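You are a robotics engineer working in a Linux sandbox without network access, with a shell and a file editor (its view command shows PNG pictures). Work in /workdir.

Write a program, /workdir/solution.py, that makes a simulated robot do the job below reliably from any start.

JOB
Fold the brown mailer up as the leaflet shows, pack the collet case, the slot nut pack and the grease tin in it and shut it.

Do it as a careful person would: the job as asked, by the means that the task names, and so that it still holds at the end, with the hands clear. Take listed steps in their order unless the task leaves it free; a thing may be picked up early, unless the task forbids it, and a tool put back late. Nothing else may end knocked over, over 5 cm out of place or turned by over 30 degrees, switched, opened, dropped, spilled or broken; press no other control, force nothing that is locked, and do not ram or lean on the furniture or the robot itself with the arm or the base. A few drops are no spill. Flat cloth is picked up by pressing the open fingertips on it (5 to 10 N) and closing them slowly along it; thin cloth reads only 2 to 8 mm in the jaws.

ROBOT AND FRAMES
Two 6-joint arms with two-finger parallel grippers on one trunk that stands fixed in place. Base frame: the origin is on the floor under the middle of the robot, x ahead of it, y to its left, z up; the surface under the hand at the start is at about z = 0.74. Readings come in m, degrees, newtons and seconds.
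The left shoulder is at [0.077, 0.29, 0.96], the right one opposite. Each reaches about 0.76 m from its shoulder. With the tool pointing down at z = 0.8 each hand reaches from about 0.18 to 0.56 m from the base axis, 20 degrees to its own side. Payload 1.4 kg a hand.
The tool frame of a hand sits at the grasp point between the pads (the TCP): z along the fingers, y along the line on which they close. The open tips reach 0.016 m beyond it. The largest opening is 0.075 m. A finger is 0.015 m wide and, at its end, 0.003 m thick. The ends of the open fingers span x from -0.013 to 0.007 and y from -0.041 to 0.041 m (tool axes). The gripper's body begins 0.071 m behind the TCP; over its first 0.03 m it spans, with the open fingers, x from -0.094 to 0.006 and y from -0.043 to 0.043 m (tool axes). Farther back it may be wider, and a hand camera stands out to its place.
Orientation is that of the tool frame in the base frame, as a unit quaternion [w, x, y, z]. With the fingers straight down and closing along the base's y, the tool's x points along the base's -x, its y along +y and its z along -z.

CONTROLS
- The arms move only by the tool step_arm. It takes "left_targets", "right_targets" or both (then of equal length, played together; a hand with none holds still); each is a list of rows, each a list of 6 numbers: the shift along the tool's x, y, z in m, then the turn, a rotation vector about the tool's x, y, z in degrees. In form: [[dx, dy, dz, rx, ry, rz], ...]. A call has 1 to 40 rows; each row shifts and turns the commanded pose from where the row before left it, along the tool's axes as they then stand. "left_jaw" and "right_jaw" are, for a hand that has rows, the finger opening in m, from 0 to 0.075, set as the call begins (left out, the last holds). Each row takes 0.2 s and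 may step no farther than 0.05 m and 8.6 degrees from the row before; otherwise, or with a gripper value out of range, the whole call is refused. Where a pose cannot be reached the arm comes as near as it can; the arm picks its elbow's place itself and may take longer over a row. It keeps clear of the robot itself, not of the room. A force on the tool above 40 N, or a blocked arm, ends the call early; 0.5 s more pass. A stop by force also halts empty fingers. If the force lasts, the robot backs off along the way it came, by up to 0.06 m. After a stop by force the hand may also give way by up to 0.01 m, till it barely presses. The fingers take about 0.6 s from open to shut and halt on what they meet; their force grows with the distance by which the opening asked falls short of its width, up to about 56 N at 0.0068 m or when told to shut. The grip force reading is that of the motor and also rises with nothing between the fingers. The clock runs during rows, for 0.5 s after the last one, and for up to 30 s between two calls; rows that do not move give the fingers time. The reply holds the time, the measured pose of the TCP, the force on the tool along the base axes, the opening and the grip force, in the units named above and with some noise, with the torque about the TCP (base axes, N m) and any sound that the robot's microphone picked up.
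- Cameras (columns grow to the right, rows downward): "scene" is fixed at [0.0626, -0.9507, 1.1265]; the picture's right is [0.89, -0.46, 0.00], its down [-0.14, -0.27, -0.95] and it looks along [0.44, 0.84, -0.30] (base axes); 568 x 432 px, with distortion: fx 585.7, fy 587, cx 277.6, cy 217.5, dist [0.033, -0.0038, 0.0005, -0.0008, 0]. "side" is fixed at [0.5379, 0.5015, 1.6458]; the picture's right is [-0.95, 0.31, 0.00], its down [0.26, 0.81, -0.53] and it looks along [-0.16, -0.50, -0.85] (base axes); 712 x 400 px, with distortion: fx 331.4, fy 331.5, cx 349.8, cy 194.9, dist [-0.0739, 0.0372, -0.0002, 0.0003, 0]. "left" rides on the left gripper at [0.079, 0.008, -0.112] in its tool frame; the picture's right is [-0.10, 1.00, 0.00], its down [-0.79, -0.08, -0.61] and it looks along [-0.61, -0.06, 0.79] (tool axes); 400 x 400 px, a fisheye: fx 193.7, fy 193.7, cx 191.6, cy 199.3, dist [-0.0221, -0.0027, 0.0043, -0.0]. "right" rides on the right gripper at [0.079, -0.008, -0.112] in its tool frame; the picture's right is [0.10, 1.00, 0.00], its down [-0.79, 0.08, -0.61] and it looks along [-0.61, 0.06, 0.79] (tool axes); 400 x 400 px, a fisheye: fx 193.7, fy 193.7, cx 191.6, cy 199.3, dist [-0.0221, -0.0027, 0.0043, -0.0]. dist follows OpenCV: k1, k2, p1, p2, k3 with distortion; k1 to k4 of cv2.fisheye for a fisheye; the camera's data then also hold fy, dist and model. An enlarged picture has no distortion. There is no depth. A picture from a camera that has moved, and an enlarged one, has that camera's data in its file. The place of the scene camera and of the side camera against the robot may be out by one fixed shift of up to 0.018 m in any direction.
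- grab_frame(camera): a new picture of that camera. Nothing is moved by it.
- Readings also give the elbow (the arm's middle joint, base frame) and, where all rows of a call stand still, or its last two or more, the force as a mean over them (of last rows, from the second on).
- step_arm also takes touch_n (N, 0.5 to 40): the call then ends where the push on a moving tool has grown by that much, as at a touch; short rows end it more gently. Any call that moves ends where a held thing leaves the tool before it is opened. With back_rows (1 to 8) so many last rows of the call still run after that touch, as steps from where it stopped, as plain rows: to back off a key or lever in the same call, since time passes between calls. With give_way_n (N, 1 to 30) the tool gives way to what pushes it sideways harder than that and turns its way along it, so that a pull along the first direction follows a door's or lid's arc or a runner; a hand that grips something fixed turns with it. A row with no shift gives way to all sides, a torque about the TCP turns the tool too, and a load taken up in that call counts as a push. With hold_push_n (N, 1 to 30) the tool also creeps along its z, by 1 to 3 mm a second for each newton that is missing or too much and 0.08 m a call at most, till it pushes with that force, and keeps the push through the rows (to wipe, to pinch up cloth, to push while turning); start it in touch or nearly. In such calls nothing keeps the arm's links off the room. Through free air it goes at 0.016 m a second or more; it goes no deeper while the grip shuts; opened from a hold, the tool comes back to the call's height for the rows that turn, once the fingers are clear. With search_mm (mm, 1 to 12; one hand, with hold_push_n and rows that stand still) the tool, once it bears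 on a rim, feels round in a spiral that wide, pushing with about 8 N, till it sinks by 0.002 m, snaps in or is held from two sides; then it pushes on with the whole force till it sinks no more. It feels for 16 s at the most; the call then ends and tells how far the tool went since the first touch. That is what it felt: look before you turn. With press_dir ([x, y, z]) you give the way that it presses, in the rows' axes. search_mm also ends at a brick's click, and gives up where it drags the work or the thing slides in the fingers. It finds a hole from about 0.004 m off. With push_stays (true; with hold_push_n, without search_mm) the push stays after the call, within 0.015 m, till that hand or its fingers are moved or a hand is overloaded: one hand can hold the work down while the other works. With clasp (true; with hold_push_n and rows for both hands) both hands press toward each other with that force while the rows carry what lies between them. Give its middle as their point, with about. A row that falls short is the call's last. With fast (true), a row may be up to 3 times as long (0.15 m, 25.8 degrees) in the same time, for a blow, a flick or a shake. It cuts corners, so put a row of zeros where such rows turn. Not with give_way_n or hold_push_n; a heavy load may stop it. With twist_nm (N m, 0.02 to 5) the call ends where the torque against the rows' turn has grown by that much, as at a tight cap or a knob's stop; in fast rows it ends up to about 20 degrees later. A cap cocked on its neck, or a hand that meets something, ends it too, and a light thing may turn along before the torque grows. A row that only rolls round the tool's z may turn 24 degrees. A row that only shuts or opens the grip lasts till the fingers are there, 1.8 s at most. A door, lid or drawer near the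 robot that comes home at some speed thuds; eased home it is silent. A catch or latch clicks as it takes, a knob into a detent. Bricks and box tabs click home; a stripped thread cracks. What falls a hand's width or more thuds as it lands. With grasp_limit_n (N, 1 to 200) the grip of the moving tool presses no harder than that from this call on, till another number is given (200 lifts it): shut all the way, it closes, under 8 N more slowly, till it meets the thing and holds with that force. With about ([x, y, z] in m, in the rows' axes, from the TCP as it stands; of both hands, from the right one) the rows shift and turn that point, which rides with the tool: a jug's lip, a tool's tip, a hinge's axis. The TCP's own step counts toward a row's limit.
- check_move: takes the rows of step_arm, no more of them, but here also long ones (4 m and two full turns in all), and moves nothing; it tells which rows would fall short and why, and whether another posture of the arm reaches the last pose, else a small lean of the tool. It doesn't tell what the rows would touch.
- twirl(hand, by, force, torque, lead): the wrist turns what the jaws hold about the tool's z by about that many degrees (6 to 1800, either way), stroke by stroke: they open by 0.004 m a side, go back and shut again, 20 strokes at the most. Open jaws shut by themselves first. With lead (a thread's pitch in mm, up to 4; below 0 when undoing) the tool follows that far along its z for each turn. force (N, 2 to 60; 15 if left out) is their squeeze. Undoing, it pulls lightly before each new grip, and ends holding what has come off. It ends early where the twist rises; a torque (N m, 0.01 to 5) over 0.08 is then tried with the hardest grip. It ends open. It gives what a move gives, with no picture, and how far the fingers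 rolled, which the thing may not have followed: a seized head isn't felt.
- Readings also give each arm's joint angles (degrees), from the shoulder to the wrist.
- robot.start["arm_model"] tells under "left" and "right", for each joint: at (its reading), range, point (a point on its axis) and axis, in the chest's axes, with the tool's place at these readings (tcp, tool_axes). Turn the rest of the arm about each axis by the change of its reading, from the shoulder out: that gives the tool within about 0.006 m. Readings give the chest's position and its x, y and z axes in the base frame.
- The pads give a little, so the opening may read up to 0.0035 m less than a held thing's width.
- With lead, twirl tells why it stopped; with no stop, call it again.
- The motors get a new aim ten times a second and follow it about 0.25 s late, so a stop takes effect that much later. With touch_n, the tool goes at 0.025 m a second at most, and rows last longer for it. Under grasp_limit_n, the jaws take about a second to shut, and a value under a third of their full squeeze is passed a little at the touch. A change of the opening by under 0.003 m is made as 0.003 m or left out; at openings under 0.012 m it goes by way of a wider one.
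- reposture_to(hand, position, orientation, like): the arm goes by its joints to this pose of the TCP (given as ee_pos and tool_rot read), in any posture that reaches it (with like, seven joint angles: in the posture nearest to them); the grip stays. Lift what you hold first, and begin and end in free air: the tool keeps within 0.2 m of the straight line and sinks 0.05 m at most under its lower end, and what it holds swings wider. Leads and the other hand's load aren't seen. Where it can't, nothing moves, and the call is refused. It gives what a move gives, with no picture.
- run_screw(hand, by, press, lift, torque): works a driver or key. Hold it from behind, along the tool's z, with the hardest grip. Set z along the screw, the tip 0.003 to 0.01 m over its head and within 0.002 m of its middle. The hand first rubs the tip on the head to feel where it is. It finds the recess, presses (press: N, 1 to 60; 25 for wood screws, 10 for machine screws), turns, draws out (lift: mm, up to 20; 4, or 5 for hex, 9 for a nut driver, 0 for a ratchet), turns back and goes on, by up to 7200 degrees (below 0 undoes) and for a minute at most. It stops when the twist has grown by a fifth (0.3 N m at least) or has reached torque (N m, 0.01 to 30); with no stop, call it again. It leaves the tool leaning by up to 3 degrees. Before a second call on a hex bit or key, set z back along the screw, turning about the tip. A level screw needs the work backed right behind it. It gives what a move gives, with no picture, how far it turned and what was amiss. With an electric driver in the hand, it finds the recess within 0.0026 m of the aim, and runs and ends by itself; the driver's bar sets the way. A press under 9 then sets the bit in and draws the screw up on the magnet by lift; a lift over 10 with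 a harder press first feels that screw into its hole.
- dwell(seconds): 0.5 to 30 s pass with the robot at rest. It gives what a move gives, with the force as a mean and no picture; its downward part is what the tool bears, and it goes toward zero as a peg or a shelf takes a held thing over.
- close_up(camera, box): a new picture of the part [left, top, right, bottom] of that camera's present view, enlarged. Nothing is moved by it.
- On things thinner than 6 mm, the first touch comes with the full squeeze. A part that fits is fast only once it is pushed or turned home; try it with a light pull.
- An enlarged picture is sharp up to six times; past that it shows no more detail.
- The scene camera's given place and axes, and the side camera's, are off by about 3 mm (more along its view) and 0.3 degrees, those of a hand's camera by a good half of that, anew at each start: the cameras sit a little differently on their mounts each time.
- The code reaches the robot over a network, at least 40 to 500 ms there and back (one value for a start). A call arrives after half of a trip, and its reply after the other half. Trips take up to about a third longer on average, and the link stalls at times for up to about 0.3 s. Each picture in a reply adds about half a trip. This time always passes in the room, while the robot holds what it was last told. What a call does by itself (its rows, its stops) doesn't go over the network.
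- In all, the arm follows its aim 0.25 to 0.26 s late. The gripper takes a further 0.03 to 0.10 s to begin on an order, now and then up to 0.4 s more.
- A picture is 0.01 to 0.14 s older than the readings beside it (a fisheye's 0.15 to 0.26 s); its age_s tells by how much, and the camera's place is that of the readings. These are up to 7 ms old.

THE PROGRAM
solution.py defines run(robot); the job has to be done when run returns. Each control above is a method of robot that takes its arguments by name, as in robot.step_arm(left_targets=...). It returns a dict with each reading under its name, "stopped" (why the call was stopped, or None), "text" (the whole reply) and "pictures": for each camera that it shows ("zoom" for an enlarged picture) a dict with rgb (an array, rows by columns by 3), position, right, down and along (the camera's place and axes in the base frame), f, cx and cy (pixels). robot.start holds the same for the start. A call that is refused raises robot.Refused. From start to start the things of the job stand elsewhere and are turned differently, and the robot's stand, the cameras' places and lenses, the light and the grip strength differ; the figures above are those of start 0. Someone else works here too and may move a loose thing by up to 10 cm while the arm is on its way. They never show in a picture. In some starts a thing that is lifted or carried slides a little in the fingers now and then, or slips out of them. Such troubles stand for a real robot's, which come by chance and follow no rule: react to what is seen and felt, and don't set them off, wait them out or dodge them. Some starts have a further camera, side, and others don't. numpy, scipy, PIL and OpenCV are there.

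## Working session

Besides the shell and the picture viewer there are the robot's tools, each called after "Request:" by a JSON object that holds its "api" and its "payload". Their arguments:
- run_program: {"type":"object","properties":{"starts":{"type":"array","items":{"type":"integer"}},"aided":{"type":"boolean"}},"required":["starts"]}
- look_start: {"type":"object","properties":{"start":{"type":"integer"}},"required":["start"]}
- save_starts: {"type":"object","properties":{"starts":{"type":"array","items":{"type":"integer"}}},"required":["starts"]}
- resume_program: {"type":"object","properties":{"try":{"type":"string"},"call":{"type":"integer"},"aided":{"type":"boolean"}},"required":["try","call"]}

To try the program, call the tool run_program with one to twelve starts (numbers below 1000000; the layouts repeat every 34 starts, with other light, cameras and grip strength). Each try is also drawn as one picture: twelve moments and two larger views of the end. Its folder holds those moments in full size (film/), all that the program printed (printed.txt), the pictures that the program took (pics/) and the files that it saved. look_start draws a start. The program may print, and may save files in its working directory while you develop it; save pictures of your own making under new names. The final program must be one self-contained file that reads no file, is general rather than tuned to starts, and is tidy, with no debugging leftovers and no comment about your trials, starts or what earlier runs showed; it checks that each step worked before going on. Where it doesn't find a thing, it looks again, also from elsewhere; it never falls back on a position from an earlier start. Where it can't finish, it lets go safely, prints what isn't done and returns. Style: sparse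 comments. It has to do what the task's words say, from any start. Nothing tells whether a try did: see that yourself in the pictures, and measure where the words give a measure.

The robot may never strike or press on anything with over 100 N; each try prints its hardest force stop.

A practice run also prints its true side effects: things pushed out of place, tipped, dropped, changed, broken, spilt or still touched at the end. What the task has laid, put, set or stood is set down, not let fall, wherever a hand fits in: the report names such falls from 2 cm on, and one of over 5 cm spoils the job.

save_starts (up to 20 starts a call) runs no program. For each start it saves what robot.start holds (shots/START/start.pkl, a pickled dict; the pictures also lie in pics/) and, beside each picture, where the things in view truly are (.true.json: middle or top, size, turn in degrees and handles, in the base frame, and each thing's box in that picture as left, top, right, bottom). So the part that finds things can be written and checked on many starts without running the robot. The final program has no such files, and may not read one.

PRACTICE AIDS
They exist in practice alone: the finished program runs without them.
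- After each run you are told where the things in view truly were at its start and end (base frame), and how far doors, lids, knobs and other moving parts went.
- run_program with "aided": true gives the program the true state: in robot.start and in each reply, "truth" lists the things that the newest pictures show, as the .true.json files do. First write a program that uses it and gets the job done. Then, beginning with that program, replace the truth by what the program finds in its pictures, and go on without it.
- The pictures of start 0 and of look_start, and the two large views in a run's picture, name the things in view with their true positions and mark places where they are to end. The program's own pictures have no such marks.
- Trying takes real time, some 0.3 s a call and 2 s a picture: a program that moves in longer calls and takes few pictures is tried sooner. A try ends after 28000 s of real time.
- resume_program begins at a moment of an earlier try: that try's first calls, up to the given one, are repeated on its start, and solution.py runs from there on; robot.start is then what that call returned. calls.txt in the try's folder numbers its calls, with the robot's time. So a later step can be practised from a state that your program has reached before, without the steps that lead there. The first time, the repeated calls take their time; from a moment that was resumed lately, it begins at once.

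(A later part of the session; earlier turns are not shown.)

```bash
cd /workdir && cat src/f_move.py
```

```text
# ---------------------------------------------------------------- making room and bringing the mailer round
DIP = 26
DIPS = DIP, 38, 12, 0, -15, -25, -33
BITE = 11
# Places on the flat mailer's edge that a fingertip can push, with the edge's outward direction.
EDGES = [(s * u, v, 90 - s * (90 - normal)) for s in (1, -1) for u, v, normal in (
    (204.2, 0, 0), (140, 76, 0), (140, -76, 0), (125.8, 171, 0), (128, 95.5, 60), (128, -95.5, -60), (104, 196.7, 70),
    (50, -106.6, -90), (40, 257.3, 90))]
# Where the fingers come low while folding.
LANES = [(s * u, v) for s in (1, -1) for u, v in ((235, -25), (235, 35), (170, -75), (170, 60), (160, 170), (0, 260), (110, 260))]


def clasps():
    """Pairs of edge places that face each other, with the direction from the first to the second and the edges' own."""
    for *a, out_a in EDGES:
        for *b, out_b in EDGES:
            way = np.degrees(np.arctan2(b[1] - a[1], b[0] - a[0]))
            skews = wrap(A([out_a + 180, out_b]) - way)
            if abs(skews).max() < 24 and a != b:
                yield A([(*a, 0), (*b, 0)]), way, skews


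def distance_to(states, spots):
    """For each cell of the table, how far it is from the mailer in these states and from fingers at these spots."""
    free = np.ones(GRID.shape[:2], 'u1')
    for state in states:
        for outline in np.split(rims(state)[0], CUTS):
            cv2.fillPoly(free, [cells(outline)[:, ::-1].copy()], 0)
    for spot in spots:
        cv2.circle(free, cells(spot)[::-1].tolist(), 35 // CELL, 0, -1)
    return cv2.distanceTransform(free, cv2.DIST_L2, 5) * CELL


class Station:
    """Where the mailer may lie for a step: ranges of x and y, and spheres round it (u, v, z, radius) that must clear the room."""

    def __init__(self, bench, xs, ys, outposts, wish):
        self.bench, self.outposts = bench, A(outposts, float)
        self.xs, self.ys = np.maximum(xs, bench.near + 85), np.minimum(ys, bench.left - 250)
        places = [A([x, y, -90]) for x in np.linspace(*self.xs, 5) for y in np.linspace(*self.ys, 12)]
        self.goal = max(places, key=lambda place: self.room(place) - np.linalg.norm((place[:2] - wish[:2]) * (.3, .06)))

    def room(self, state):
        centres = self.outposts[:, :3] @ Rz(state[2]).T + (*state[:2], 0)
        return min((self.bench.room(centres) - self.outposts[:, 3]).min(), 22)

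    def suits(self, state):
        x, y, yaw = state[:3]
        return (self.xs[0] - 5 < x < self.xs[1] + 9 and self.ys[0] - 18 < y < self.ys[1] + 10 and abs(yaw + 90) < 4.5
                and self.room(state) > self.room(self.goal) - 9)


class Mover(Job):
    def find(self, thing, arm=None):
        """Make sure where a thing lies: from where the arm stands, else in the last views, else by looking around."""
        def seen(views):
            return thing.refine(views, allowed, thing.place) or thing.refine(views, allowed, thing.search(views, allowed))

        allowed = self.bench.on_table(GRID) & (self.bench.off_leaflet(GRID) > 5)
        if seen([self.look(arm)] if arm else self.views):
            return
        targets = [(x, y, 0) for y in (-250, 300, 0, -450) for x in (400, 520)]
        for target in targets if thing.place is None else [thing.place, *targets]:
            hand = self.left if target[1] > self.centre[1] else self.right
            poses = [self.sight(hand, target, *sight) for sight in SIGHTS]
            pose = max(poses, key=lambda pose: min(self.ease(hand, pose, floor=60), 25))
            if self.ease(hand, pose, floor=60) > 10:
                self.travel({self.other(hand): self.rest(self.other(hand))})
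                self.travel({hand: pose}, rest=2)
                if seen([self.look(hand)]):
                    return
        raise Trouble(f'the {thing.name} is not to be found')

    def grasp(self, thing, place, heading, dip, height=0, push=0):
        """Jaws across a thing, the camera toward `heading`; the tool point is the middle of its underside."""
        R = askew(heading - 90, 0, heading, dip)
        at = TIP + R.T @ Rz(heading) @ A([(-15 - thing.berth[1]) * max(dip / DIP, -.5), 0, BITE - thing.size[2]])
        return Pose(place + UP * height, R, at, -push * UP)

    def grasp_ease(self, arm, thing, place, heading, dip):
        others = [other for other in self.things if other is not thing and other.place is not None]
        low = self.ease(arm, self.grasp(thing, place, heading, dip), jaw=thing.size[1] + 22, things=others)
        low = min(low, arm.side * place[1] + 110)
        return low if low < -10 else min(low, self.ease(arm, self.grasp(thing, place, heading, dip, 60)))

    def best_grasp(self, thing, dips):
        """The arm, heading and dip that take a thing most freely, and how freely."""
        def merit(arm, heading, dip):
            ease = min(self.grasp_ease(arm, thing, thing.place, heading, dip), 22)
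            return ease - abs(dip - DIP) / 12 - abs(heading - 180) / 90 + arm.side * (thing.place[1] - 30) / 80

        headings = range(60, 301, 20) if thing.round else (thing.yaw % 360, (thing.yaw + 180) % 360)
        best = max(product(self.arms, headings, dips), key=lambda grasp: merit(*grasp))
        return best, self.grasp_ease(best[0], thing, thing.place, *best[1:])

    def holds(self, arm, thing):
        return thing.size[1] - 2.7 < arm.width < thing.size[1] + 3

    def carry(self, arm, thing, *waypoints, **options):
        if self.holds(arm, thing):
            self.rig.move(arm, *waypoints, **options)
        if not self.holds(arm, thing):
            thing.upset = True
            raise Trouble(f'the {thing.name} is not in the hand')

    def take(self, arm, thing, heading, dip, height):
        """Go down on a thing, making sure by sight and by touch that it has stayed where it was, and lift it."""
        rig, place = self.rig, thing.place
        rig.move(arm, self.grasp(thing, place, heading, dip, 22), speed=60, rest=1)
        rig.settle(arm)
        view = self.look(arm)
        tell(self, f'again {thing.name} {thing.bare(view):.2f}')
        still = thing.bare(view) < .12
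        if not still and thing.refine([view], self.bench.on_table(GRID), place):
            still = np.linalg.norm(thing.place - place) < 8
        if not still:
            raise Trouble('it has moved')
        rig.move(arm, self.grasp(thing, place, heading, dip), speed=30)
        tell(self, f'high {(arm.pose()[0] - arm.pose(arm.goal)[0])[2]:.1f}', arm)
        if (arm.pose()[0] - arm.pose(arm.goal)[0])[2] > 5:
            raise Trouble('a finger has come down on it')
        rig.grip(arm, thing.size[1] - 4.5, 5)
        self.carry(arm, thing, self.grasp(thing, place, heading, dip, height), speed=60)

    def pick_up(self, thing, dips, height, by_ends=False, least=3):
        """Look at a thing from close by, take it and lift it; returns arm, heading and dip, or None if no grasp is free."""
        thing.name_sides(by_ends)
        for _ in range(8):
            (arm, heading, dip), ease = self.best_grasp(thing, dips)
            if ease < least:
                return None
            place, yaw, width = thing.place, thing.yaw, thing.size[1]
            self.travel({self.other(arm): self.rest(self.other(arm))})
            with suppress(Trouble):
                self.travel({arm: self.grasp(thing, place, heading, dip, 60)}, {arm: width + 22}, rest=2)
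            self.find(thing, arm)
            turn = 0 if thing.round else wrap(2 * (thing.yaw - yaw)) / 2
            if np.linalg.norm(thing.place - place) > 15 or abs(turn) > 15 or thing.size[1] != width:
                continue
            try:
                self.take(arm, thing, heading + turn, dip, height)
                return arm, heading + turn, dip
            except Trouble as trouble:
                print(f'picking up the {thing.name}: {trouble}')
                thing.upset = True
                if 'reach' in str(trouble):
                    least = min(ease + 4, 22)
            if self.holds(arm, thing):
                self.put_down(arm, thing, dip)
            else:
                self.back_off()
            self.find(thing, arm)
        raise Trouble(f'the {thing.name} cannot be picked up')

    def put_down(self, arm, thing, dip):
        """Lower a thing to the table where it is, if the hand still has it, and lift the hand."""
        at, (p, R) = self.grasp(thing, UP, 0, dip).at, arm.pose(arm.goal)
        thing.place, thing.yaw = (p + R @ at) * (1, 1, 0), np.degrees(np.arctan2(R[1, 0], R[0, 0]))
        if self.holds(arm, thing):
            low = Pose(thing.place, R, at)
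            with suppress(Trouble):
                self.rig.move(arm, low, Pose(thing.place, R, at, -3 * UP), speed=25)
            self.rig.move(arm, low, jaw=thing.size[1] + 16, rest=3)
        self.rig.move(arm, Pose(thing.place + UP * 60, R, at), speed=60, rest=2)

    def park(self, thing, now, later):
        """Set a thing down where it is out of the way now and, if it can be, later as well."""
        tries = (self.pick_up(thing, DIPS, 40, by_ends, least) for least in (3, -10) for by_ends in (False, True))
        held = next(filter(None, tries), None)
        if not held:
            raise Trouble(f'the {thing.name} is out of reach')
        arm, heading, dip = held
        start, apart = thing.place, np.full(now.shape, 130.)
        for other in self.things:
            if other is not thing and other.place is not None:
                apart = np.minimum(apart, np.linalg.norm(GRID - other.place, axis=2))
        merit = np.minimum(later, 75) + apart / 3 - np.linalg.norm(GRID - start, axis=2) / 25
        merit += np.minimum(self.bench.room(GRID), 130) / 6
        merit[(now < thing.radius + 18) | (apart < 85) | ~self.bench.on_table(GRID, thing.radius + 15)] = -np.inf
        spots, merit = GRID[::4, ::4].reshape(-1, 3), merit[::4, ::4].ravel()
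        spots, turns = spots[np.argsort(-merit)[:np.isfinite(merit).sum()]], (*180 + A([0, -35, -70, 35]) * arm.side, heading)
        ease, across = partial(self.grasp_ease, arm, thing), (90, -90) if thing.size[1] > thing.size[0] else (0,)
        # Best a spot where the usual grasp across its width is free, else one from which it can be taken further.
        choices = ((spot, turn, bow) for then, least in ((DIP, 14), (0, 21), (-15, 21), (DIP, -np.inf))
                   for spot, turn in product(spots, turns)
                   if ease(spot, turn, dip) > 14 and max(ease(spot, turn + side, then) for side in across) > least
                   for bow in (0, 50, 100))
        enough = min(2, ease(start, heading, dip) - 2)
        for spot, turn, bow in choices:
            shares = np.linspace(0, 1, 10)[1:]
            places = A([start + (spot - start) * s - ALONG * bow * sin(180 * s ** .6) for s in shares])
            way = [self.grasp(thing, place, heading + (turn - heading) * s, dip, 40) for place, s in zip(places, shares)]
            room = self.bench.room(places + UP * 40).min()
            if room > thing.radius and min(self.ease(arm, pose, jaw=thing.size[1]) for pose in way) > enough:
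                break
        else:
            spot, turn, way = start, heading, [self.grasp(thing, start, heading, dip, 40)]
        with suppress(Trouble):
            self.carry(arm, thing, *way, self.grasp(thing, spot, turn, dip, 12), speed=90, rest=0)
        self.put_down(arm, thing, dip)
        self.find(thing, arm)
        if spot is start:
            raise Trouble(f'there is no room to put the {thing.name} aside')

    def clear(self, now, later):
        """Move aside whatever lies in the area needed now; True if anything had to be moved."""
        moved = False
        for _ in range(8):
            blocking = [thing for thing in self.things if now[tuple(cells(thing.place))] < thing.radius + 6]
            if not blocking:
                return moved
            self.park(max(blocking, key=lambda thing: self.best_grasp(thing, (DIP, 12))[1]), now, later)
            moved = True
        raise Trouble('the things cannot be got out of the way')

    def span(self):
        """Jaw opening for sliding the mailer: narrower once the lid stands, to keep the hands off its wings."""
        return 44 if self.angles['back'] > 30 else 75

    def pad(self, arm, clasp, state, dip, gap=0, height=0, down=0., squeeze=0., pull=NO_FORCE):
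        """The outer finger's pad against the flat mailer's edge."""
        (spots, way, skews), axes, k = clasp, Rz(state[2]), self.arms.index(arm)
        R = Rz(skews[k]) @ askew(way + 90 + 90 * arm.side, np.degrees(9.2 / self.span()), way - 90, dip)
        inward = arm.side * unit(spots[1] - spots[0])
        place = (*state[:2], height) + axes @ (spots[k] - inward * gap) - ALONG * max(height - 10, 0) / 3
        return Pose(place, axes @ R, fingertip(R, -inward, self.span()), axes @ inward * squeeze + pull - down * UP)

    def stroke(self, clasp, path):
        """How far along a path this clasp can take the mailer, and each hand's dip."""
        def reach(arm, dip):
            for k, state in enumerate(path):
                pose, askance = self.pad(arm, clasp, state, dip, 8), abs(wrap(state[2] + clasp[1] + 90))
                if askance > 48 or not self.bench.on_table(pose.place, 12) or self.ease(arm, pose) < 9:
                    return k
            return len(path)

        best = [max((reach(arm, dip), -dip) for dip in (3, 14, 26)) for arm in self.arms]
        return min(best)[0] - 1, [-dip for _, dip in best]

    def routes(self, goal):
        """Ways to the goal on which the mailer clears the leaflet and the wall, the shortest first."""
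        def middle(state):
            return A([*(state[:2] + (Rz(state[2]) @ MIDDLE)[:2]), state[2]])

        def room(path):
            return min(self.bench.room(outline @ Rz(yaw).T + (x, y, 0)).min() for x, y, yaw in path)

        outline, start, end = rims(flat(0, 0, 0))[0][::4], middle(self.state), middle(goal)
        end[2] = start[2] + wrap(end[2] - start[2])
        turns = [start[:2], end[:2], *product(np.minimum((400, 440), self.bench.wall - 238), end[1] + np.arange(-40, 121, 40))]
        ways = [[start, end], *([start, (*turn, start[2]), (*turn, end[2]), end] for turn in turns)]
        ways += [[start, (*turn, (start[2] + end[2]) / 2), end] for turn in turns[2:]]
        paths = []
        for way in map(A, ways):
            path = [start]
            for a, b in zip(way, way[1:]):
                path += list(np.linspace(a, b, 1 + int(np.ceil(np.linalg.norm((b - a) / (25, 25, 7)))))[1:])
            paths.append(A([(*(point[:2] - (Rz(point[2]) @ MIDDLE)[:2]), point[2]) for point in path]))
        least = min(room(paths[0][[0, -1]]) - 2, 10)
        return sorted((path for path in paths if room(path) > least), key=len)

    def plan(self, goal):
        """The strokes that bring the mailer to its goal: each a clasp, the dips and a path."""
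        def merit(clasp, steps, _):
            slips = self.slips.count(clasp[0].tolist())
            return steps > 0, steps - abs(clasp[2]).max() / 10 - 5 * slips + 3 * (steps == len(path) - 1)

        plans = []
        for path in self.routes(goal):
            strokes = []
            while len(path) > 1:
                choices = [(clasp, *self.stroke(clasp, path)) for clasp in clasps()]
                clasp, steps, dips = max(choices, key=lambda choice: merit(*choice))
                if steps < 1:
                    break
                strokes.append((clasp, dips, path[:steps + 1]))
                path = path[steps:]
            else:
                plans.append(strokes)
                if len(strokes) == 1 or len(plans) == 3:
                    break
        if not plans:
            raise Trouble('the mailer cannot be brought within reach')
        return min(plans, key=len)

    def drag(self, clasp, dips, path):
        """Clasp the flat mailer between two finger pads and slide it along a path."""
        def hands(state, *how, pulls=(NO_FORCE, NO_FORCE)):
            return {arm: self.pad(arm, clasp, state, dip, *how, pull=pull) for arm, dip, pull in zip(self.arms, dips, pulls)}

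        def through(*stages, **options):
            return self.rig.lines({arm: [stage[arm] for stage in stages] for arm in self.arms}, **options)

        here, end = path[0], path[-1]
        self.travel(hands(here, 9, 45), {arm: self.span() for arm in self.arms})
        through(hands(here, 9, 10), rest=0)
        through(hands(here, 9, 0), hands(here, 9, 0, 3), speed=25)
        through(hands(here, 0, 0, 3, 2), hands(here, 0, 0, 2, 6), speed=25)
        for a, b in zip(path, path[1:]):
            tips = [arm.point(pose.at) for arm, pose in hands(a).items()]
            if np.linalg.norm(tips[1] - tips[0]) < np.linalg.norm(clasp[0][1] - clasp[0][0]) - 32:
                raise Trouble('a finger slips off the edge')
            steps = (*(b - a)[:2], 0) + clasp[0] @ (Rz(b[2]) - Rz(a[2])).T
            through(hands(b, 0, 0, 1, 6, pulls=[.8 * step / (np.linalg.norm(step) + 2) for step in steps]), speed=60, rest=0)
            self.locate(np.r_[b, self.state[3:]])
        through(hands(end, 0, 0, .8, 5), hands(end, 0, 2, 0, 1), hands(end, 10, 4), hands(end, 14, 45), speed=50)

    def choose_stations(self):
        """Where the mailer is to lie while its long walls are raised, for its ears and sides, and for packing."""
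        first = Station(self.bench, (376, 388), (20, 75),
                        ((126, 202, 86, 22), (235, 60, 20, 10), (140, 105, 0, 5), (77, 257, 0, 0)), (384, 35))
        second = Station(self.bench, (362, 386), (20, 135),
                         ((274, 85, 58, 22), (335, 22, 42, 22), (356, 35, 179, 52), (374, 15, 171, 52)), first.goal)
        third = Station(self.bench, (390, 394), (20, 70),
                        ((228, 23, 72, 22), (283, 73, 176, 26), (308, 23, 212, 52)), (392, 35))
        self.stations = first, second, third

    def square_up(self, station):
        """Slide the mailer, one or both long walls raised, by the ends of its flat sides."""
        def slide():
            def room(arm, dip):
                poses = [self.pad(arm, clasp, state, dip, 12, height) for state in path for height in (0, 45)]
                return min(15, *(self.room(arm, pose, self.span()) for pose in poses))

            clasp = A([(-204.2, 0, 0), (204.2, 0, 0)]), 0, (0, 0)
            steps = np.linalg.norm((self.state[:3] - station.goal) / (25, 25, 7))
            path = np.linspace(self.state[:3], station.goal, 2 + int(steps))
            self.drag(clasp, [max((3, 14, 26, 36), key=lambda dip: room(arm, dip)) for arm in self.arms], path)

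        if all(abs(self.angles['outer' + end]) + abs(self.angles['top' + end] + self.angles['inner' + end]) < 7 for end in 'LR'):
            self.attempt('squaring the mailer up', slide, {wall: (self.angles[wall], 4) for wall in ('back', 'front')},
                         lambda: station.suits(self.state), 2, needed=False)

    def make_way(self):
        """Put aside what is in the way, or else slide the mailer on by one stroke; True once all is in place."""
        goal, second = (station.goal for station in self.stations[:2])
        lanes = [(x, y, 0) + Rz(yaw) @ (u, v, 0) for x, y, yaw in (goal, second) for u, v in LANES]
        for thing in self.things:
            self.find(thing)
        if self.stations[0].suits(self.state):
            self.work_area = distance_to([self.state, flat(*second)], lanes)
            return not self.clear(self.work_area, self.work_area)
        strokes = self.plan(goal)
        areas = [([flat(*state) for state in path],
                  [self.pad(arm, clasp, state, 0, 8).place for state in path for arm in self.arms])
                 for clasp, _, path in strokes]
        later = distance_to(sum((area[0] for area in areas), [flat(*second)]), sum((area[1] for area in areas), lanes))
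        if not self.clear(distance_to(*areas[0]), later):
            self.aimed = strokes[0]
            self.drag(*strokes[0])

    def arrange(self):
        """Bring the mailer before the robot with its lid away from it, and put the things out of the way."""
        self.choose_stations()
        troubles = 0
        for _ in range(24):
            self.aimed = None
            try:
                if self.make_way():
                    return
            except Trouble as trouble:
                print(f'bringing the mailer into place: {trouble}')
                self.back_off()
                troubles += 1
                if troubles > 8:
                    break
            self.inspect()
            if self.aimed and (abs(wrap(self.state[:3] - self.aimed[2][-1])) > (20, 20, 8)).any():
                self.slips.append(self.aimed[0][0].tolist())
        raise Trouble('the mailer cannot be brought into place')
```

View /workdir/runs/190_start718/film.png

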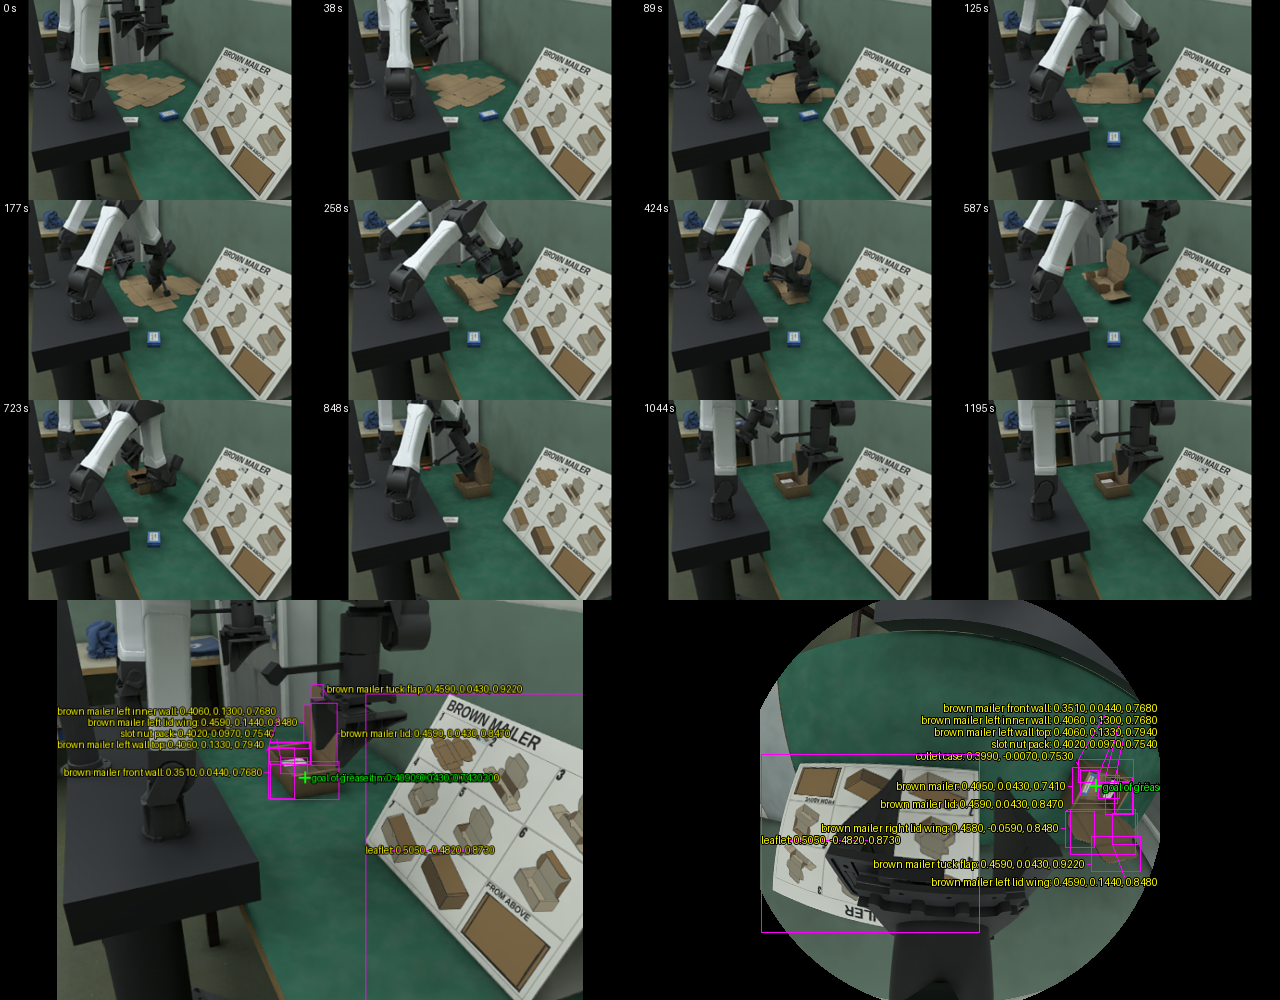

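```bash
cd /workdir && ls runs/190_start718 runs/190_start718/pics | head -30; wc -l runs/190_start718/calls.txt; tail -120 runs/190_start718/calls.txt | cut -c1-200
```

```text
runs/190_start718:
calls.txt
film
film.png
pics
printed.txt
solution.py

runs/190_start718/pics:
000_left.json
000_left.png
000_right.json
000_right.png
000_scene.json
000_scene.png
000_side.json
000_side.png
005_left.json
005_left.png
009_left.json
009_left.png
012_left.json
012_left.png
016_left.json
016_left.png
019_left.json
019_left.png
023_left.json
023_left.png
026_left.json
1192 runs/190_start718/calls.txt
1073 1100.4 s step_arm
1074 1100.5 s check_move
1075 1103.3 s step_arm
1076 1104.0 s reposture_to
1077 1104.1 s check_move
1078 1105.0 s step_arm
1079 1105.1 s check_move
1080 1107.7 s step_arm
1081 1107.7 s grab_frame
1082 1107.8 s check_move
1083 1109.0 s step_arm
1084 1109.0 s check_move
1085 1110.4 s step_arm
1086 1110.4 s check_move
1087 1113.2 s step_arm
1088 1113.2 s grab_frame
1089 1113.4 s check_move
1090 1114.8 s step_arm
1091 1114.8 s check_move
1092 1117.8 s step_arm
1093 1117.9 s check_move
1094 1121.2 s step_arm
1095 1122.0 s reposture_to
1096 1122.0 s check_move
1097 1123.2 s step_arm
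1098 1124.0 s reposture_to
1099 1124.0 s check_move
1100 1125.2 s step_arm
1101 1125.2 s grab_frame
1102 1125.3 s grab_frame
1103 1125.7 s check_move
1104 1127.8 s step_arm
1105 1127.9 s check_move
1106 1130.2 s step_arm
1107 1130.3 s grab_frame
1108 1130.4 s check_move
1109 1131.6 s step_arm
1110 1131.6 s check_move
1111 1133.0 s step_arm
1112 1133.0 s check_move
1113 1136.0 s step_arm
1114 1136.0 s grab_frame
1115 1136.2 s check_move
1116 1137.2 s step_arm
1117 1138.0 s reposture_to
1118 1138.0 s check_move
1119 1139.0 s step_arm
1120 1139.0 s check_move
1121 1140.3 s step_arm
1122 1140.3 s grab_frame
1123 1140.5 s check_move
1124 1141.4 s step_arm
1125 1141.5 s check_move
1126 1142.8 s step_arm
1127 1142.9 s check_move
1128 1145.5 s step_arm
1129 1145.5 s grab_frame
1130 1145.7 s check_move
1131 1147.0 s step_arm
1132 1147.1 s check_move
1133 1150.0 s step_arm
1134 1150.1 s check_move
1135 1153.1 s step_arm
1136 1153.8 s reposture_to
1137 1153.9 s check_move
1138 1155.0 s step_arm
1139 1155.8 s reposture_to
1140 1155.9 s check_move
1141 1157.0 s step_arm
1142 1157.1 s grab_frame
1143 1157.2 s grab_frame
1144 1157.5 s check_move
1145 1159.7 s step_arm
1146 1159.7 s check_move
1147 1162.2 s step_arm
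1148 1162.2 s grab_frame
1149 1162.3 s check_move
1150 1163.5 s step_arm
1151 1163.5 s check_move
1152 1164.9 s step_arm
1153 1165.0 s check_move
1154 1167.9 s step_arm
1155 1168.0 s grab_frame
1156 1168.2 s check_move
1157 1169.1 s step_arm
1158 1169.9 s reposture_to
1159 1170.0 s check_move
1160 1170.9 s step_arm
1161 1171.0 s check_move
1162 1171.9 s step_arm
1163 1172.0 s grab_frame
1164 1172.1 s check_move
1165 1173.2 s step_arm
1166 1173.3 s check_move
1167 1174.7 s step_arm
1168 1174.7 s check_move
1169 1177.5 s step_arm
1170 1177.5 s grab_frame
1171 1177.7 s check_move
1172 1179.0 s step_arm
1173 1179.1 s check_move
1174 1182.1 s step_arm
1175 1182.1 s check_move
1176 1185.1 s step_arm
1177 1185.9 s reposture_to
1178 1185.9 s check_move
1179 1187.1 s step_arm
1180 1187.8 s reposture_to
1181 1187.9 s check_move
1182 1189.0 s step_arm
1183 1189.1 s grab_frame
1184 1189.2 s grab_frame
1185 1189.4 s check_move
1186 1191.5 s step_arm
1187 1192.3 s reposture_to
1188 1192.4 s check_move
1189 1193.3 s step_arm
1190 1194.1 s reposture_to
1191 1194.2 s check_move
1192 1195.1 s step_arm
```

```bash
cd /workdir && cat src/c_robot.py
```

```text
# ---------------------------------------------------------------- the arms
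BACKLASH = A([.16, .04, 0, .03, .08, .03])
SAG = A([0, .04, .085, .34, .3, 0]) * 9.8e-3
BENCH = A([380, 0, 0.])
TIP = A([0, 0, 16.])
CAMERA = A([81, 8, -122])
NO_FORCE = np.zeros(3)


def true_pose(side, q, way, fix):
    """Where the tool is at joint readings q; fix holds the offsets of the joints and of the base."""
    p, R, points, axes = forward(side, q)
    weight = np.zeros(6)
    for centre, kg, last in (((points[1] + points[2]) / 2, 1.5, 2), ((points[2] + points[3]) / 2, 1., 3),
                             (points[4], .8, 4), (p - R @ [30, 0, 90], .6, 6)):
        lever = centre - points[:last]
        weight[:last] += kg * (axes[:last, 1] * lever[:, 0] - axes[:last, 0] * lever[:, 1])
    p, R = forward(side, q + fix[:6] + SAG * weight - BACKLASH * way)[:2]
    tilt = rot(fix[9:12])
    return BENCH + tilt @ (p - BENCH) + fix[6:9], tilt @ R


class Command:
    """A pose as sent to the robot, with the joint angles and the push that it is meant to give."""

    def __init__(self, p, R, goal, push=NO_FORCE):
        self.p, self.R, self.goal, self.push = p, R, goal, push

    def row_to(self, other):
        return np.r_[self.R.T @ (other.p - self.p) / 1000, rotvec(self.R.T @ other.R)]

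    def stride(self, other):
        """The step to another command, in rows of the longest kind."""
        return (np.linalg.norm(self.row_to(other).reshape(2, 3), axis=1) / (.048, 8.3)).max()

    def toward(self, other, share):
        return Command(self.p + (other.p - self.p) * share, self.R @ rot(self.row_to(other)[3:] * share), other.goal, other.push)


class Arm:
    """One arm: its calibration, its joint friction and the pose last commanded."""

    def __init__(self, name, side, reading):
        self.name, self.side = name, side
        self.fix = np.zeros(18)
        self.lag = {1: A([.22, .55, .55, .3, .55, .43]), -1: A([.22, 1.05, .3, .65, .38, .5])}
        self.way = np.zeros(6)
        self.read(reading)
        (p, R), picture = self.shown, reading['pictures'][name]
        eye, axes = A(picture['position']) * 1000 - TABLE, np.c_[picture['right'], picture['down'], picture['along']]
        self.mount = R.T @ (eye - p), R.T @ axes
        self.jaw, self.adrift, self.balance = self.width, False, None
        self.reset()

    def read(self, reading):
        w, x, y, z = reading[self.name + '_tool_rot']
        self.shown = A(reading[self.name + '_ee_pos']) * 1000 - TABLE, Rotation.from_quat([x, y, z, w]).as_matrix()
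        self.q = inverse(self.side, *self.shown)
        self.width = reading[self.name + '_width'] * 1000
        self.force = A(reading.get(self.name + '_mean force', reading[self.name + '_wrist_force']))

    def reset(self):
        self.trim = np.zeros(6)
        self.stand_at(Command(*self.shown, self.q))

    def stand_at(self, command):
        self.sent, self.goal, self.push = command, command.goal, command.push

    def pose(self, q=None):
        return true_pose(self.side, self.q if q is None else q, self.way, self.fix)

    def point(self, at=TIP):
        p, R = self.pose()
        return p + R @ at

    def solve(self, p, R):
        """Joint readings at which the tool truly has this pose."""
        pa, Ra = p, R
        for _ in range(3):
            q = inverse(self.side, pa, Ra)
            pt, Rt = self.pose(q)
            pa, Ra = pa + p - pt, R @ Rt.T @ Ra
        return inverse(self.side, pa, Ra)

    def row(self, q, at=TIP, push=NO_FORCE):
        """Command that brings the joints to q against their friction, while the tool point pushes."""
        step = q - self.goal
        turned = (abs(step) > .06) & (np.sign(step) != self.way)
        self.way = np.where(turned, np.sign(step), self.way)
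        self.trim = np.where(turned, 0, self.trim)
        self.goal, self.push = q, push
        p, R, points, axes = forward(self.side, q)
        load = np.cross(axes, p + R @ at - points) @ push / STIFFNESS
        lead = np.where(self.way > 0, self.lag[1], self.lag[-1]) * self.way
        p, R = forward(self.side, np.clip(q + load + lead + self.trim, LOW - 1, HIGH + 1))[:2]
        # The robot refuses to send its camera within 37 mm of the mounting plate; a small deficit is made up ahead.
        x, _, z = p + R @ (CAMERA * (1, self.side, 1))
        off = max(abs(z - 130) - 35, 0)
        return Command(p + (np.clip(150 + np.sqrt(37 ** 2 - off ** 2) - x, 0, 12) if off < 37 else 0, 0, 0), R, q, push)

    def learn_lag(self):
        """After a move through free air, see how far each joint trails its command."""
        behind = (inverse(self.side, self.sent.p, self.sent.R) - self.q) * self.way
        for way, lag in self.lag.items():
            lag += np.where(self.way == way, np.clip(behind - lag, -.6, .6) * .25, 0)


class Pose:
    """The tool point `at` (tool axes) at `place` with orientation R, pushing with `push` newtons."""

    def __init__(self, place, R, at=TIP, push=NO_FORCE):
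        self.place, self.R, self.at, self.push = A(place, float), R, A(at, float), A(push, float)

    def tool(self):
        return self.place - self.R @ self.at, self.R


class Rig:
    """Both arms, moved along true world poses."""

    def __init__(self, robot):
        self.robot = robot
        self.left, self.right = Arm('left', LEFT, robot.start), Arm('right', RIGHT, robot.start)
        self.arms = self.left, self.right
        self.clicks = 0

    def call(self, control, **arguments):
        try:
            reply = getattr(self.robot, control)(**arguments)
        except self.robot.Refused as refusal:
            raise Trouble(f'{control} was refused: {refusal}') from None
        self.clicks += sum(line.count('click') for line in reply['text'].split('\n') if 'heard' in line)
        if 'left_ee_pos' in reply:
            for arm in self.arms:
                arm.read(reply)
        return reply

    def play(self, arms, stages, options):
        """Play stages, each a command for every arm, up to the first that the robot would not follow."""
        def targets(batch):
            return {arm.name + '_targets': [a[k].row_to(b[k]).tolist() for a, b in zip(batch, batch[1:])]
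                    for k, arm in enumerate(arms)}

        while len(stages) > 1:
            batch = stages[:41]
            listed = re.findall(r'fall short: row ([\d, ]+)', self.call('check_move', **targets(batch))['text'])
            short = {int(row) for rows in listed for row in rows.split(',')}
            free = min(set(range(1, 43)) - short)
            if 1 < free < len(batch) and max(a.stride(b) for a, b in zip(batch[0], batch[free])) < 1:
                del stages[1:free]
                continue
            batch = batch[:min(short, default=41)]
            reply = self.call('step_arm', **targets(batch if batch[1:] else batch * 2), **options)
            fell_short = re.search(r'out of reach.*?row (\d+)', reply['text'])
            for arm, command in zip(arms, batch[int(fell_short[1]) - 1 if fell_short else -1]):
                arm.stand_at(command)
                arm.adrift |= bool(fell_short)
            if reply['stopped']:
                for arm in self.arms:
                    arm.reset()
                    arm.adrift = True
            if reply['stopped'] or short or fell_short:
                raise Trouble(reply['stopped'] or 'a pose is out of reach')
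            del stages[:40]

    def send(self, commands, jaws=None):
        """Play a list of commands for each arm, in step."""
        stages, options = [[arm.sent for arm in commands]], {}
        for i in range(max(map(len, commands.values()))):
            pairs = [(last, seq[min(i, len(seq) - 1)]) for last, seq in zip(stages[-1], commands.values())]
            n = 1 + int(max(a.stride(b) for a, b in pairs))
            stages += [[a.toward(b, k / n) for a, b in pairs] for k in range(1, n + 1)]
        for arm, jaw in (jaws or {}).items():
            arm.jaw = float(np.clip(jaw, 0, 75))
            options[arm.name + '_jaw'] = arm.jaw / 1000
        self.play(list(commands), stages, options)
        for arm in commands:
            if np.linalg.norm(arm.pose(arm.goal)[0] - arm.pose()[0]) > 25 + 6 * np.linalg.norm(arm.push):
                arm.adrift = True
                if np.linalg.norm(arm.force) < 3:
                    arm.reset()
                raise Trouble(f'the {arm.name} hand is not where it was sent')

    def lines(self, paths, speed=100, jaws=None, rest=1):
        """Straight lines through each arm's waypoints, in step, at `speed` mm a second."""
        rows = {arm: [] for arm in paths}
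        last = {arm: (*arm.pose(arm.goal), arm.push) for arm in paths}
        for goals in zip(*paths.values()):
            legs, n = {}, 1
            for arm, goal in zip(paths, goals):
                p0, R0, push0 = last[arm]
                start, turn = p0 + R0 @ goal.at, rotvec(R0.T @ goal.R)
                legs[arm], last[arm] = (goal, start, R0, turn, push0), (*goal.tool(), goal.push)
                n = max(n, 1 + int(max(np.linalg.norm(goal.place - start) / (speed * .2),
                                       np.linalg.norm(turn) / min(6, 2 + speed / 25),
                                       np.linalg.norm(goal.push - push0) / (.8 + .25 * np.linalg.norm(push0)))))
            for arm, (goal, start, R0, turn, push0) in legs.items():
                for s in np.arange(1, n + 1) / n:
                    R = R0 @ rot(turn * s)
                    q = arm.solve(start + (goal.place - start) * s - R @ goal.at, R)
                    if leeway(q) < -11:
                        for moved in paths:
                            moved.stand_at(moved.sent)
                        raise Trouble(f'the {arm.name} arm cannot reach')
                    rows[arm].append(arm.row(in_range(arm.side, q, goal.at), goal.at, push0 + (goal.push - push0) * s))
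        self.send({arm: seq + seq[-1:] * rest for arm, seq in rows.items()}, jaws)

    def move(self, arm, *waypoints, jaw=None, **options):
        self.lines({arm: waypoints}, jaws=None if jaw is None else {arm: jaw}, **options)

    def swing(self, goals, jaws=None, rest=1):
        """Joint-wise move through free air to one pose for each arm."""
        def rows(arm):
            q0, (p, R) = arm.goal, goals[arm].tool()
            q1 = np.clip(arm.solve(p, R), LOW + 1.5, HIGH - 1.5)
            n = 1 + int(max(abs(q1 - q0).max() / 7, np.linalg.norm(p - arm.pose(q0)[0]) / 35))
            way = [arm.row(q0 + (q1 - q0) * s) for s in np.arange(1, n + 1) / n]
            return way + way[-1:] * rest

        self.send({arm: rows(arm) for arm in goals}, jaws)
        for arm in goals:
            if arm.adrift and np.linalg.norm(arm.force) < 15:
                self.resync(arm)
                self.send({arm: rows(arm)})

    def resync(self, arm):
        """After a stop the robot's command is only roughly known: set it outright, in free air."""
        p, R = arm.shown
        x, y, z, w = Rotation.from_matrix(R).as_quat()
        with suppress(Trouble):
            reply = self.call('reposture_to', hand=arm.name, position=((p + TABLE + UP * 8) / 1000).tolist(),
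                              orientation=[w, x, y, z], like=np.insert(arm.q, 2, 0).tolist())
            arm.reset()
            if not reply['stopped']:
                arm.sent, arm.adrift = Command(p + UP * 8, R, arm.q), False

    def settle(self, arm, within=1.):
        """Take out what joint friction has left of the error, in free air."""
        for _ in range(3):
            goal = arm.goal
            error = goal - arm.q
            if np.linalg.norm(arm.pose(goal)[0] - arm.pose()[0]) < within or abs(error).max() > 3:
                return
            short = np.sign(error) == arm.way
            arm.trim = arm.trim + np.where(short, error, 0)
            arm.goal = np.where(short | (abs(error) < .12), goal, arm.q)
            self.send({arm: [arm.row(goal)] * 2})

    def grip(self, arm, jaw, rows=4):
        self.send({arm: [arm.sent] * rows}, {arm: jaw})

    def wait(self, seconds):
        self.call('dwell', seconds=seconds)
```

```bash
cd /workdir && cat src/e_job.py src/h_pack.py src/j_main.py
```

```text
# ---------------------------------------------------------------- the job: where things are, and looking at them
# Poses near the mailer are written for the left hand in the mailer's frame and mirrored for the right.
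CORNER = A([6, 0, 16.])
ALONG = A([1, 0, 0.])
MIDDLE = A([0, 45, 0.])
END = {LEFT: 'L', RIGHT: 'R'}
SIGHTS = ((180, 30, -90, 380), (-90, 25, -90, 360), (225, 45, 300, 340), (170, 55, 250, 330), (180, 50, 180, 330),
          (150, 40, 170, 330), (200, 12, 200, 290), (-90, 35, 180, 340), (-20, 20, -90, 280), (200, 25, 320, 300))


def flat(x, y, yaw):
    return np.r_[x, y, yaw, np.zeros(len(CREASES))]


class Job:
    def __init__(self, robot):
        self.rig = Rig(robot)
        self.arms = self.left, self.right = self.rig.arms
        self.views = [View(arm, robot.start['pictures'][arm.name]) for arm in self.arms]
        self.things = [Thing('collet case', 'blue', (64, 42, 20), (52, -3), -10),
                       Thing('slot nut pack', 'white', (56, 38, 22), (-54, -5), 10),
                       Thing('grease tin', 'red', (44, 44, 19), (-3, -12), 0)]
        self.bench, self.work_area, self.aimed = None, None, None
        self.stations, self.slips, self.blocked, self.locked = (), [], [], set()

    def locate(self, state):
        self.state, self.centre, self.axes = np.r_[state[:2], wrap(state[2]), state[3:]], A([*state[:2], 0]), Rz(state[2])
        self.angles = dict(zip(CREASES, state[3:]))
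        points = rims(state)[0]
        self.raised = points[points[:, 2] > 10]

    def other(self, arm):
        return self.right if arm is self.left else self.left

    def at(self, arm, place, R, at=TIP, push=NO_FORCE):
        axes, hand = self.axes * [arm.side, 1, 1], A([1, arm.side, 1])
        return Pose(self.centre + axes @ place, axes @ R * hand, at * hand, axes @ push)

    def local(self, arm, at=TIP):
        return (arm.point(at * A([1, arm.side, 1])) - self.centre) @ self.axes * [arm.side, 1, 1]

    def on_panel(self, arm, name, angles, place, R, at=TIP, push=NO_FORCE, upright=False):
        """A pose given in the flat frame of a panel; an upright hand does not turn with the panel."""
        turn, shift = panel_frames(angles)[name]
        return self.at(arm, turn @ place + shift, R if upright else turn @ R, at, turn @ push)

    def shift(self, arm, *steps, **options):
        """Let off any push, then move the hand on by these steps without turning it."""
        p, R = arm.pose(arm.goal)
        places = p + R @ TIP + np.cumsum([(0, 0, 0), *steps], 0) * [arm.side, 1, 1] @ self.axes.T
        if arm.push.any():
            with suppress(Trouble):
                self.rig.move(arm, Pose(places[0], R), rest=0)
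        self.rig.move(arm, *(Pose(place, R) for place in places[1:]), **options)

    def both(self, pose, *stages, **options):
        self.rig.lines({arm: [pose(arm, *stage) for stage in stages] for arm in self.arms}, **options)

    def gaps(self, arm, q, jaw=75, floor=-20, things=()):
        """Least distances of the hand from the room, the robot's mounting plate, the floor, raised panels and things."""
        centres, radii = hull(arm.side, q, jaw)
        x, _, z = centres.T
        # The robot keeps its gripper's body well off the plate; its wrist may pass over it.
        plate = np.hypot(np.maximum(x - 150, 0), np.maximum(abs(z - 130) - 35, 0)) + np.r_[11 * [0], -44, 4 * [999]]
        points = np.vstack([self.raised, *(thing.points() for thing in things), UP * 9999])
        loose = np.linalg.norm(centres[:, None] - points, axis=2).min(1)
        return (A([self.bench.room(centres), plate, z - floor, loose]) - radii).min(1)

    def ease(self, arm, pose, **more):
        """How freely the arm takes a pose: its room in mm, or twice its leeway in degrees if that is less."""
        q = inverse(arm.side, *pose.tool())
        q = q - arm.fix[:6]
        return 2 * leeway(q) if leeway(q) < -5 else min(2 * leeway(q), *self.gaps(arm, q + arm.fix[:6], **more))

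    def room(self, arm, pose, jaw=75):
        centres, radii = hull(arm.side, inverse(arm.side, *pose.tool()), jaw)
        return (self.bench.room(centres) - radii).min()

    def rest(self, arm):
        return Pose((300, 330 * arm.side, 205), lean(180, 0, 180))

    def travel(self, goals, jaws=None, rest=1):
        """Swing through free air, by way of higher or nearer poses where the direct way is not free."""
        def lack(arm, *poses):
            joints = [arm.goal + arm.fix[:6], *(inverse(arm.side, *pose.tool()) for pose in poses)]
            gaps = A([self.gaps(arm, q, floor=25) for a, b in zip(joints, joints[1:]) for q in np.linspace(a, b, 11)])
            return max(0, *np.minimum(gaps[[0, -1]].min(0) - 3, 20) - gaps.min(0), *(-leeway(q) - 4 for q in joints[1:-1]))

        for arm, goal in goals.items():
            p, R = arm.pose(arm.goal)
            up, back = (Pose(p + step, R, np.zeros(3)) for step in (UP * 50, UP * 50 - ALONG * 70))
            over, short = (Pose(goal.place + step, goal.R, goal.at) for step in (UP * 50, UP * 50 - ALONG * 70))
            ways = sorted((first + middle + last for middle in ((), (self.rest(arm),)) for last in ((), (over,), (short,))
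                           for first in ((), (up,), (back,))), key=len)
            way = next((way for way in ways if not lack(arm, *way, goal)), None)
            for pose in min(ways, key=lambda way: lack(arm, *way, goal)) if way is None else way:
                self.rig.swing({arm: pose})
        self.rig.swing(goals, jaws, rest)

    def withdraw(self):
        self.travel({arm: self.rest(arm) for arm in self.arms}, {arm: 75 for arm in self.arms})

    def look(self, arm):
        return View(arm, self.rig.call('grab_frame', camera=arm.name)['pictures'][arm.name])

    def sight(self, arm, target, toward, tilt, camera, distance):
        """A pose from which the hand's camera sees the target above its fingers."""
        R = Rz(-90) * [arm.side, 1, 1] @ lean(toward, tilt, camera) * [1, arm.side, 1]
        return Pose(target, R, arm.mount[0] + A([-.39, 0, .92]) * distance)

    def tour(self, arm):
        """Views of the flat mailer from as many postures of one arm as the room allows."""
        target, views = np.clip(self.centre + self.axes @ MIDDLE, (330, -50, 0), (430, 120, 0)), []
        for sight in SIGHTS:
            steps = (0, 0, 0), (-40, 0, 0), (40, 0, 0), (0, 60, 0), (-40, 60, 0), (-80, 30, 0)
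            poses = (self.sight(arm, target + step, *sight) for step in steps)
            pose = next((pose for pose in poses if self.ease(arm, pose, floor=40) > 18 and self.room(arm, pose) > 50), None)
            if pose:
                with suppress(Trouble):
                    self.travel({arm: pose}, rest=2)
                    arm.learn_lag()
                    views.append(self.look(arm))
        self.travel({arm: self.rest(arm)})
        return views

    def look_from_both_sides(self, nearer=0):
        middle, poses = np.clip(self.centre + self.axes @ MIDDLE, (370, -60, 0), (450, 140, 0)), {}
        for arm in self.arms:
            R = askew(90 * arm.side, 30, 180, 8)
            choice = [Pose(middle + (x - nearer, arm.side * 205, 190), R) for x in (25, 0, -25, -50, -75, -100)]
            poses[arm] = max(choice, key=lambda pose: min(self.ease(arm, pose), 20))
        self.travel(poses, {arm: 75 for arm in poses}, rest=2)
        return [self.look(arm) for arm in poses]

    def survey(self):
        """Find the bench and the mailer, and calibrate both arms on the flat mailer."""
        try:
            self.bench = Bench(self.views)
        except Trouble:
            self.rig.swing({arm: self.rest(arm) for arm in self.arms}, rest=2)
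            self.views += [self.look(arm) for arm in self.arms]
            self.bench = Bench(self.views)
        for tries_left in (2, 1, 0):
            self.locate(find_flat_mailer(self.views))
            self.withdraw()
            self.views += self.tour(self.left) + self.tour(self.right) + self.look_from_both_sides()
            state = self.state.copy()
            good = calibrate(self.views, state)
            tell(self, f'good {[int(view in good) for view in self.views]}')
            # The last look of the left hand agrees only if the mailer has lain still all along.
            if min(sum(view.arm is arm for view in good) for arm in self.arms) > 3 and (self.views[-2] in good or not tries_left):
                self.locate(state)
                self.bench = Bench(self.views)
                return
            for arm in self.arms:
                arm.fix = np.zeros(18)
            self.views = self.look_from_both_sides(40)
        raise Trouble('the flat mailer is not seen well enough to calibrate the arms')

    def inspect(self, changed=None):
        """Look from both sides and fit the mailer; `changed` gives the expected angle and its spread for creases just worked."""
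        before, guess, spread = self.state, self.state.copy(), np.r_[8, 8, 4, np.full(len(CREASES), 2.)]
        for name, (angle, doubt) in (changed or {}).items():
            guess[3 + CREASES.index(name)], spread[3 + CREASES.index(name)] = angle, doubt
        self.locate(guess)
        for nearer in (0, 50, 25):
            try:
                self.views = self.look_from_both_sides(nearer)
            except Trouble as trouble:
                print(f'looking at the mailer: {trouble}')
                self.back_off()
                continue
            for start, doubt in self.hunches(guess, spread):
                state, wrong = fit_mailer(self.views, start, doubt, np.r_[start[:3], before[3:]])
                tell(self, f'fit {wrong:.3f}') if wrong > .008 else 0
                if wrong < .015:
                    return self.locate(state)
        self.locate(before)
        raise Trouble('the mailer does not look as it should')

    def hunches(self, guess, spread):
        """Where to start fitting the mailer, and how freely: as expected first, then ever farther afield."""
        yield guess, spread
        if abs(guess[3:]).max() < 30:
            yield np.r_[find_flat_mailer(self.views)[:3], guess[3:]], np.maximum(spread, 4)
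        yield guess, np.r_[48, 48, 24, spread[3:]]
        yield guess, np.r_[24, 24, 12, np.where(spread[3:] > 0, np.maximum(2 * spread[3:], 12), 0)]

    def back_off(self):
        """Let go and draw both hands out of the work."""
        for arm in sorted(self.arms, key=lambda arm: np.linalg.norm(arm.push)):
            arm.goal, arm.push = arm.q, NO_FORCE
            if arm.point()[2] < 170 or self.gaps(arm, arm.q).min() < 10:
                with suppress(Trouble):
                    self.rig.send({arm: [arm.row(arm.q)] * 4}, {arm: arm.width + 16})
                place, R = arm.point(), arm.pose()[1]
                back, out = -45 * R[:, 2], A([0, 50 * arm.side, 0])
                ways = [[Pose(place + step, R), Pose(place + step + UP * 60, R)]
                        for step in (back, back / 2 + UP * 20, out + UP * 20, out + 30 * ALONG)]
                best = max(ways, key=lambda way: min(self.ease(arm, way[1]), self.ease(arm, way[0]) + 20, 15))
                with suppress(Trouble):
                    self.rig.move(arm, *best, speed=60)
            arm.adrift = True

    def attempt(self, what, step, expected, done, tries=3, needed=True):
        """Do a step and look at the mailer, again if need be, until its result shows or it has twice blocked an arm."""
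        for _ in range(tries):
            if done():
                return
            if self.blocked.count(what) > 1:
                break
            try:
                step()
            except Trouble as trouble:
                print(f'{what}: {trouble}')
                if 'blocked' in str(trouble):
                    self.blocked.append(what)
                self.back_off()
            self.inspect(expected)
        if needed and not done():
            raise Trouble(f'{what} failed')


# ---------------------------------------------------------------- packing
class Packer(Folder):
    def over_berth(self, arm, thing, height, back=0, aside=0, push=0):
        """A thing over its berth, or aside toward the arm; the aim allows for the arm sinking toward its own side."""
        R = self.axes @ Ry(thing.tilt) @ askew(180, 0, -90, DIP)
        u = -aside * arm.side if aside else thing.berth[0] + 3.5 * arm.side
        place = self.centre + self.axes @ (u, thing.berth[1] - back, height)
        return Pose(place, R, self.grasp(thing, place, 0, DIP).at, -push * UP)

    def inside(self, thing):
        return (abs((thing.place - self.centre) @ self.axes)[:2] < (75, 45)).all()

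    def packed(self, thing):
        """Whether its place is in the box and the last views show its colour there."""
        shown = sum(view.overlap(view.colours[thing.colour], [thing.outline(view, *thing.place[:2], thing.yaw)])
                    for view in self.views)
        tell(self, f'{thing.name} shown {shown}')
        return shown > 40 and self.inside(thing)

    def fetch(self, thing):
        """Bring a thing to just above its berth; returns the hand that has it there, if any."""
        held = self.pick_up(thing, (DIP,), 45)
        if not held:
            return self.park(thing, self.work_area, self.work_area)
        arm = held[0]
        over = partial(self.over_berth, arm, thing)
        try:
            self.travel({arm: over(50, 12, 190)})
            self.carry(arm, thing, over(78, 12, 160), over(76, 12), over(62, 3), over(40), speed=70)
            return arm
        except Trouble as trouble:
            print(f'carrying the {thing.name}: {trouble}')
        if self.holds(arm, thing):
            self.shift(arm, UP * max(90 - arm.point()[2], 0), speed=60)
            self.rig.move(arm, over(80, 12, 190), speed=60)
            self.put_down(arm, thing, DIP)
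        else:
            thing.place = arm.point() * (1, 1, 0)
            self.back_off()
        self.find(thing, arm)

    def stow(self, thing):
        """Set a thing down in its berth; one that should be in the box and does not show there is looked for."""
        if self.inside(thing):
            return self.find(thing)
        rig, arm = self.rig, self.fetch(thing)
        if arm:
            over, floor = partial(self.over_berth, arm, thing), 3 + thing.size[1] / 2 * abs(sin(thing.tilt))
            with suppress(Trouble):
                rig.settle(arm)
                rig.move(arm, over(floor + 10), speed=50, rest=0)
                rig.move(arm, over(floor), over(floor, push=3), speed=25)
            tell(self, 'down', arm, over(0).at * [1, arm.side, 1])
            thing.place, thing.yaw = over(0).place, self.state[2] + 90
            rig.move(arm, over(floor), jaw=thing.size[1] + 6, rest=3)
            rig.move(arm, over(40), over(70, 8), speed=60, rest=0)
            rig.move(arm, over(90, 20, 190))

    def pack(self):
        for thing in self.things:
            self.attempt(f'packing the {thing.name}', lambda: self.stow(thing), None, lambda: self.packed(thing), 7, needed=False)
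            if not self.inside(thing):
                raise Trouble(f'the {thing.name} is not in the mailer')
            tell(self, str(where(self)))


def run(robot):
    job = Closer(robot)
    steps = {'finding the mailer': job.survey,
             'bringing it into place': job.arrange,
             'raising the front wall': job.fold_front,
             'raising the back wall': job.fold_back,
             'folding the ears in': job.fold_ears,
             'rolling the side walls in': job.fold_sides,
             'packing the things': job.pack,
             'shutting the lid': job.shut}
    try:
        for what, step in list(steps.items()):
            step()
            del steps[what]
        print('The mailer is folded, packed and shut.')
    except Exception as trouble:
        print(f'Stopped: {trouble}. Not done: {", ".join(steps)}.')
    if job.bench:
        for leave in (job.back_off, job.withdraw):
            with suppress(Trouble):
                leave()
```

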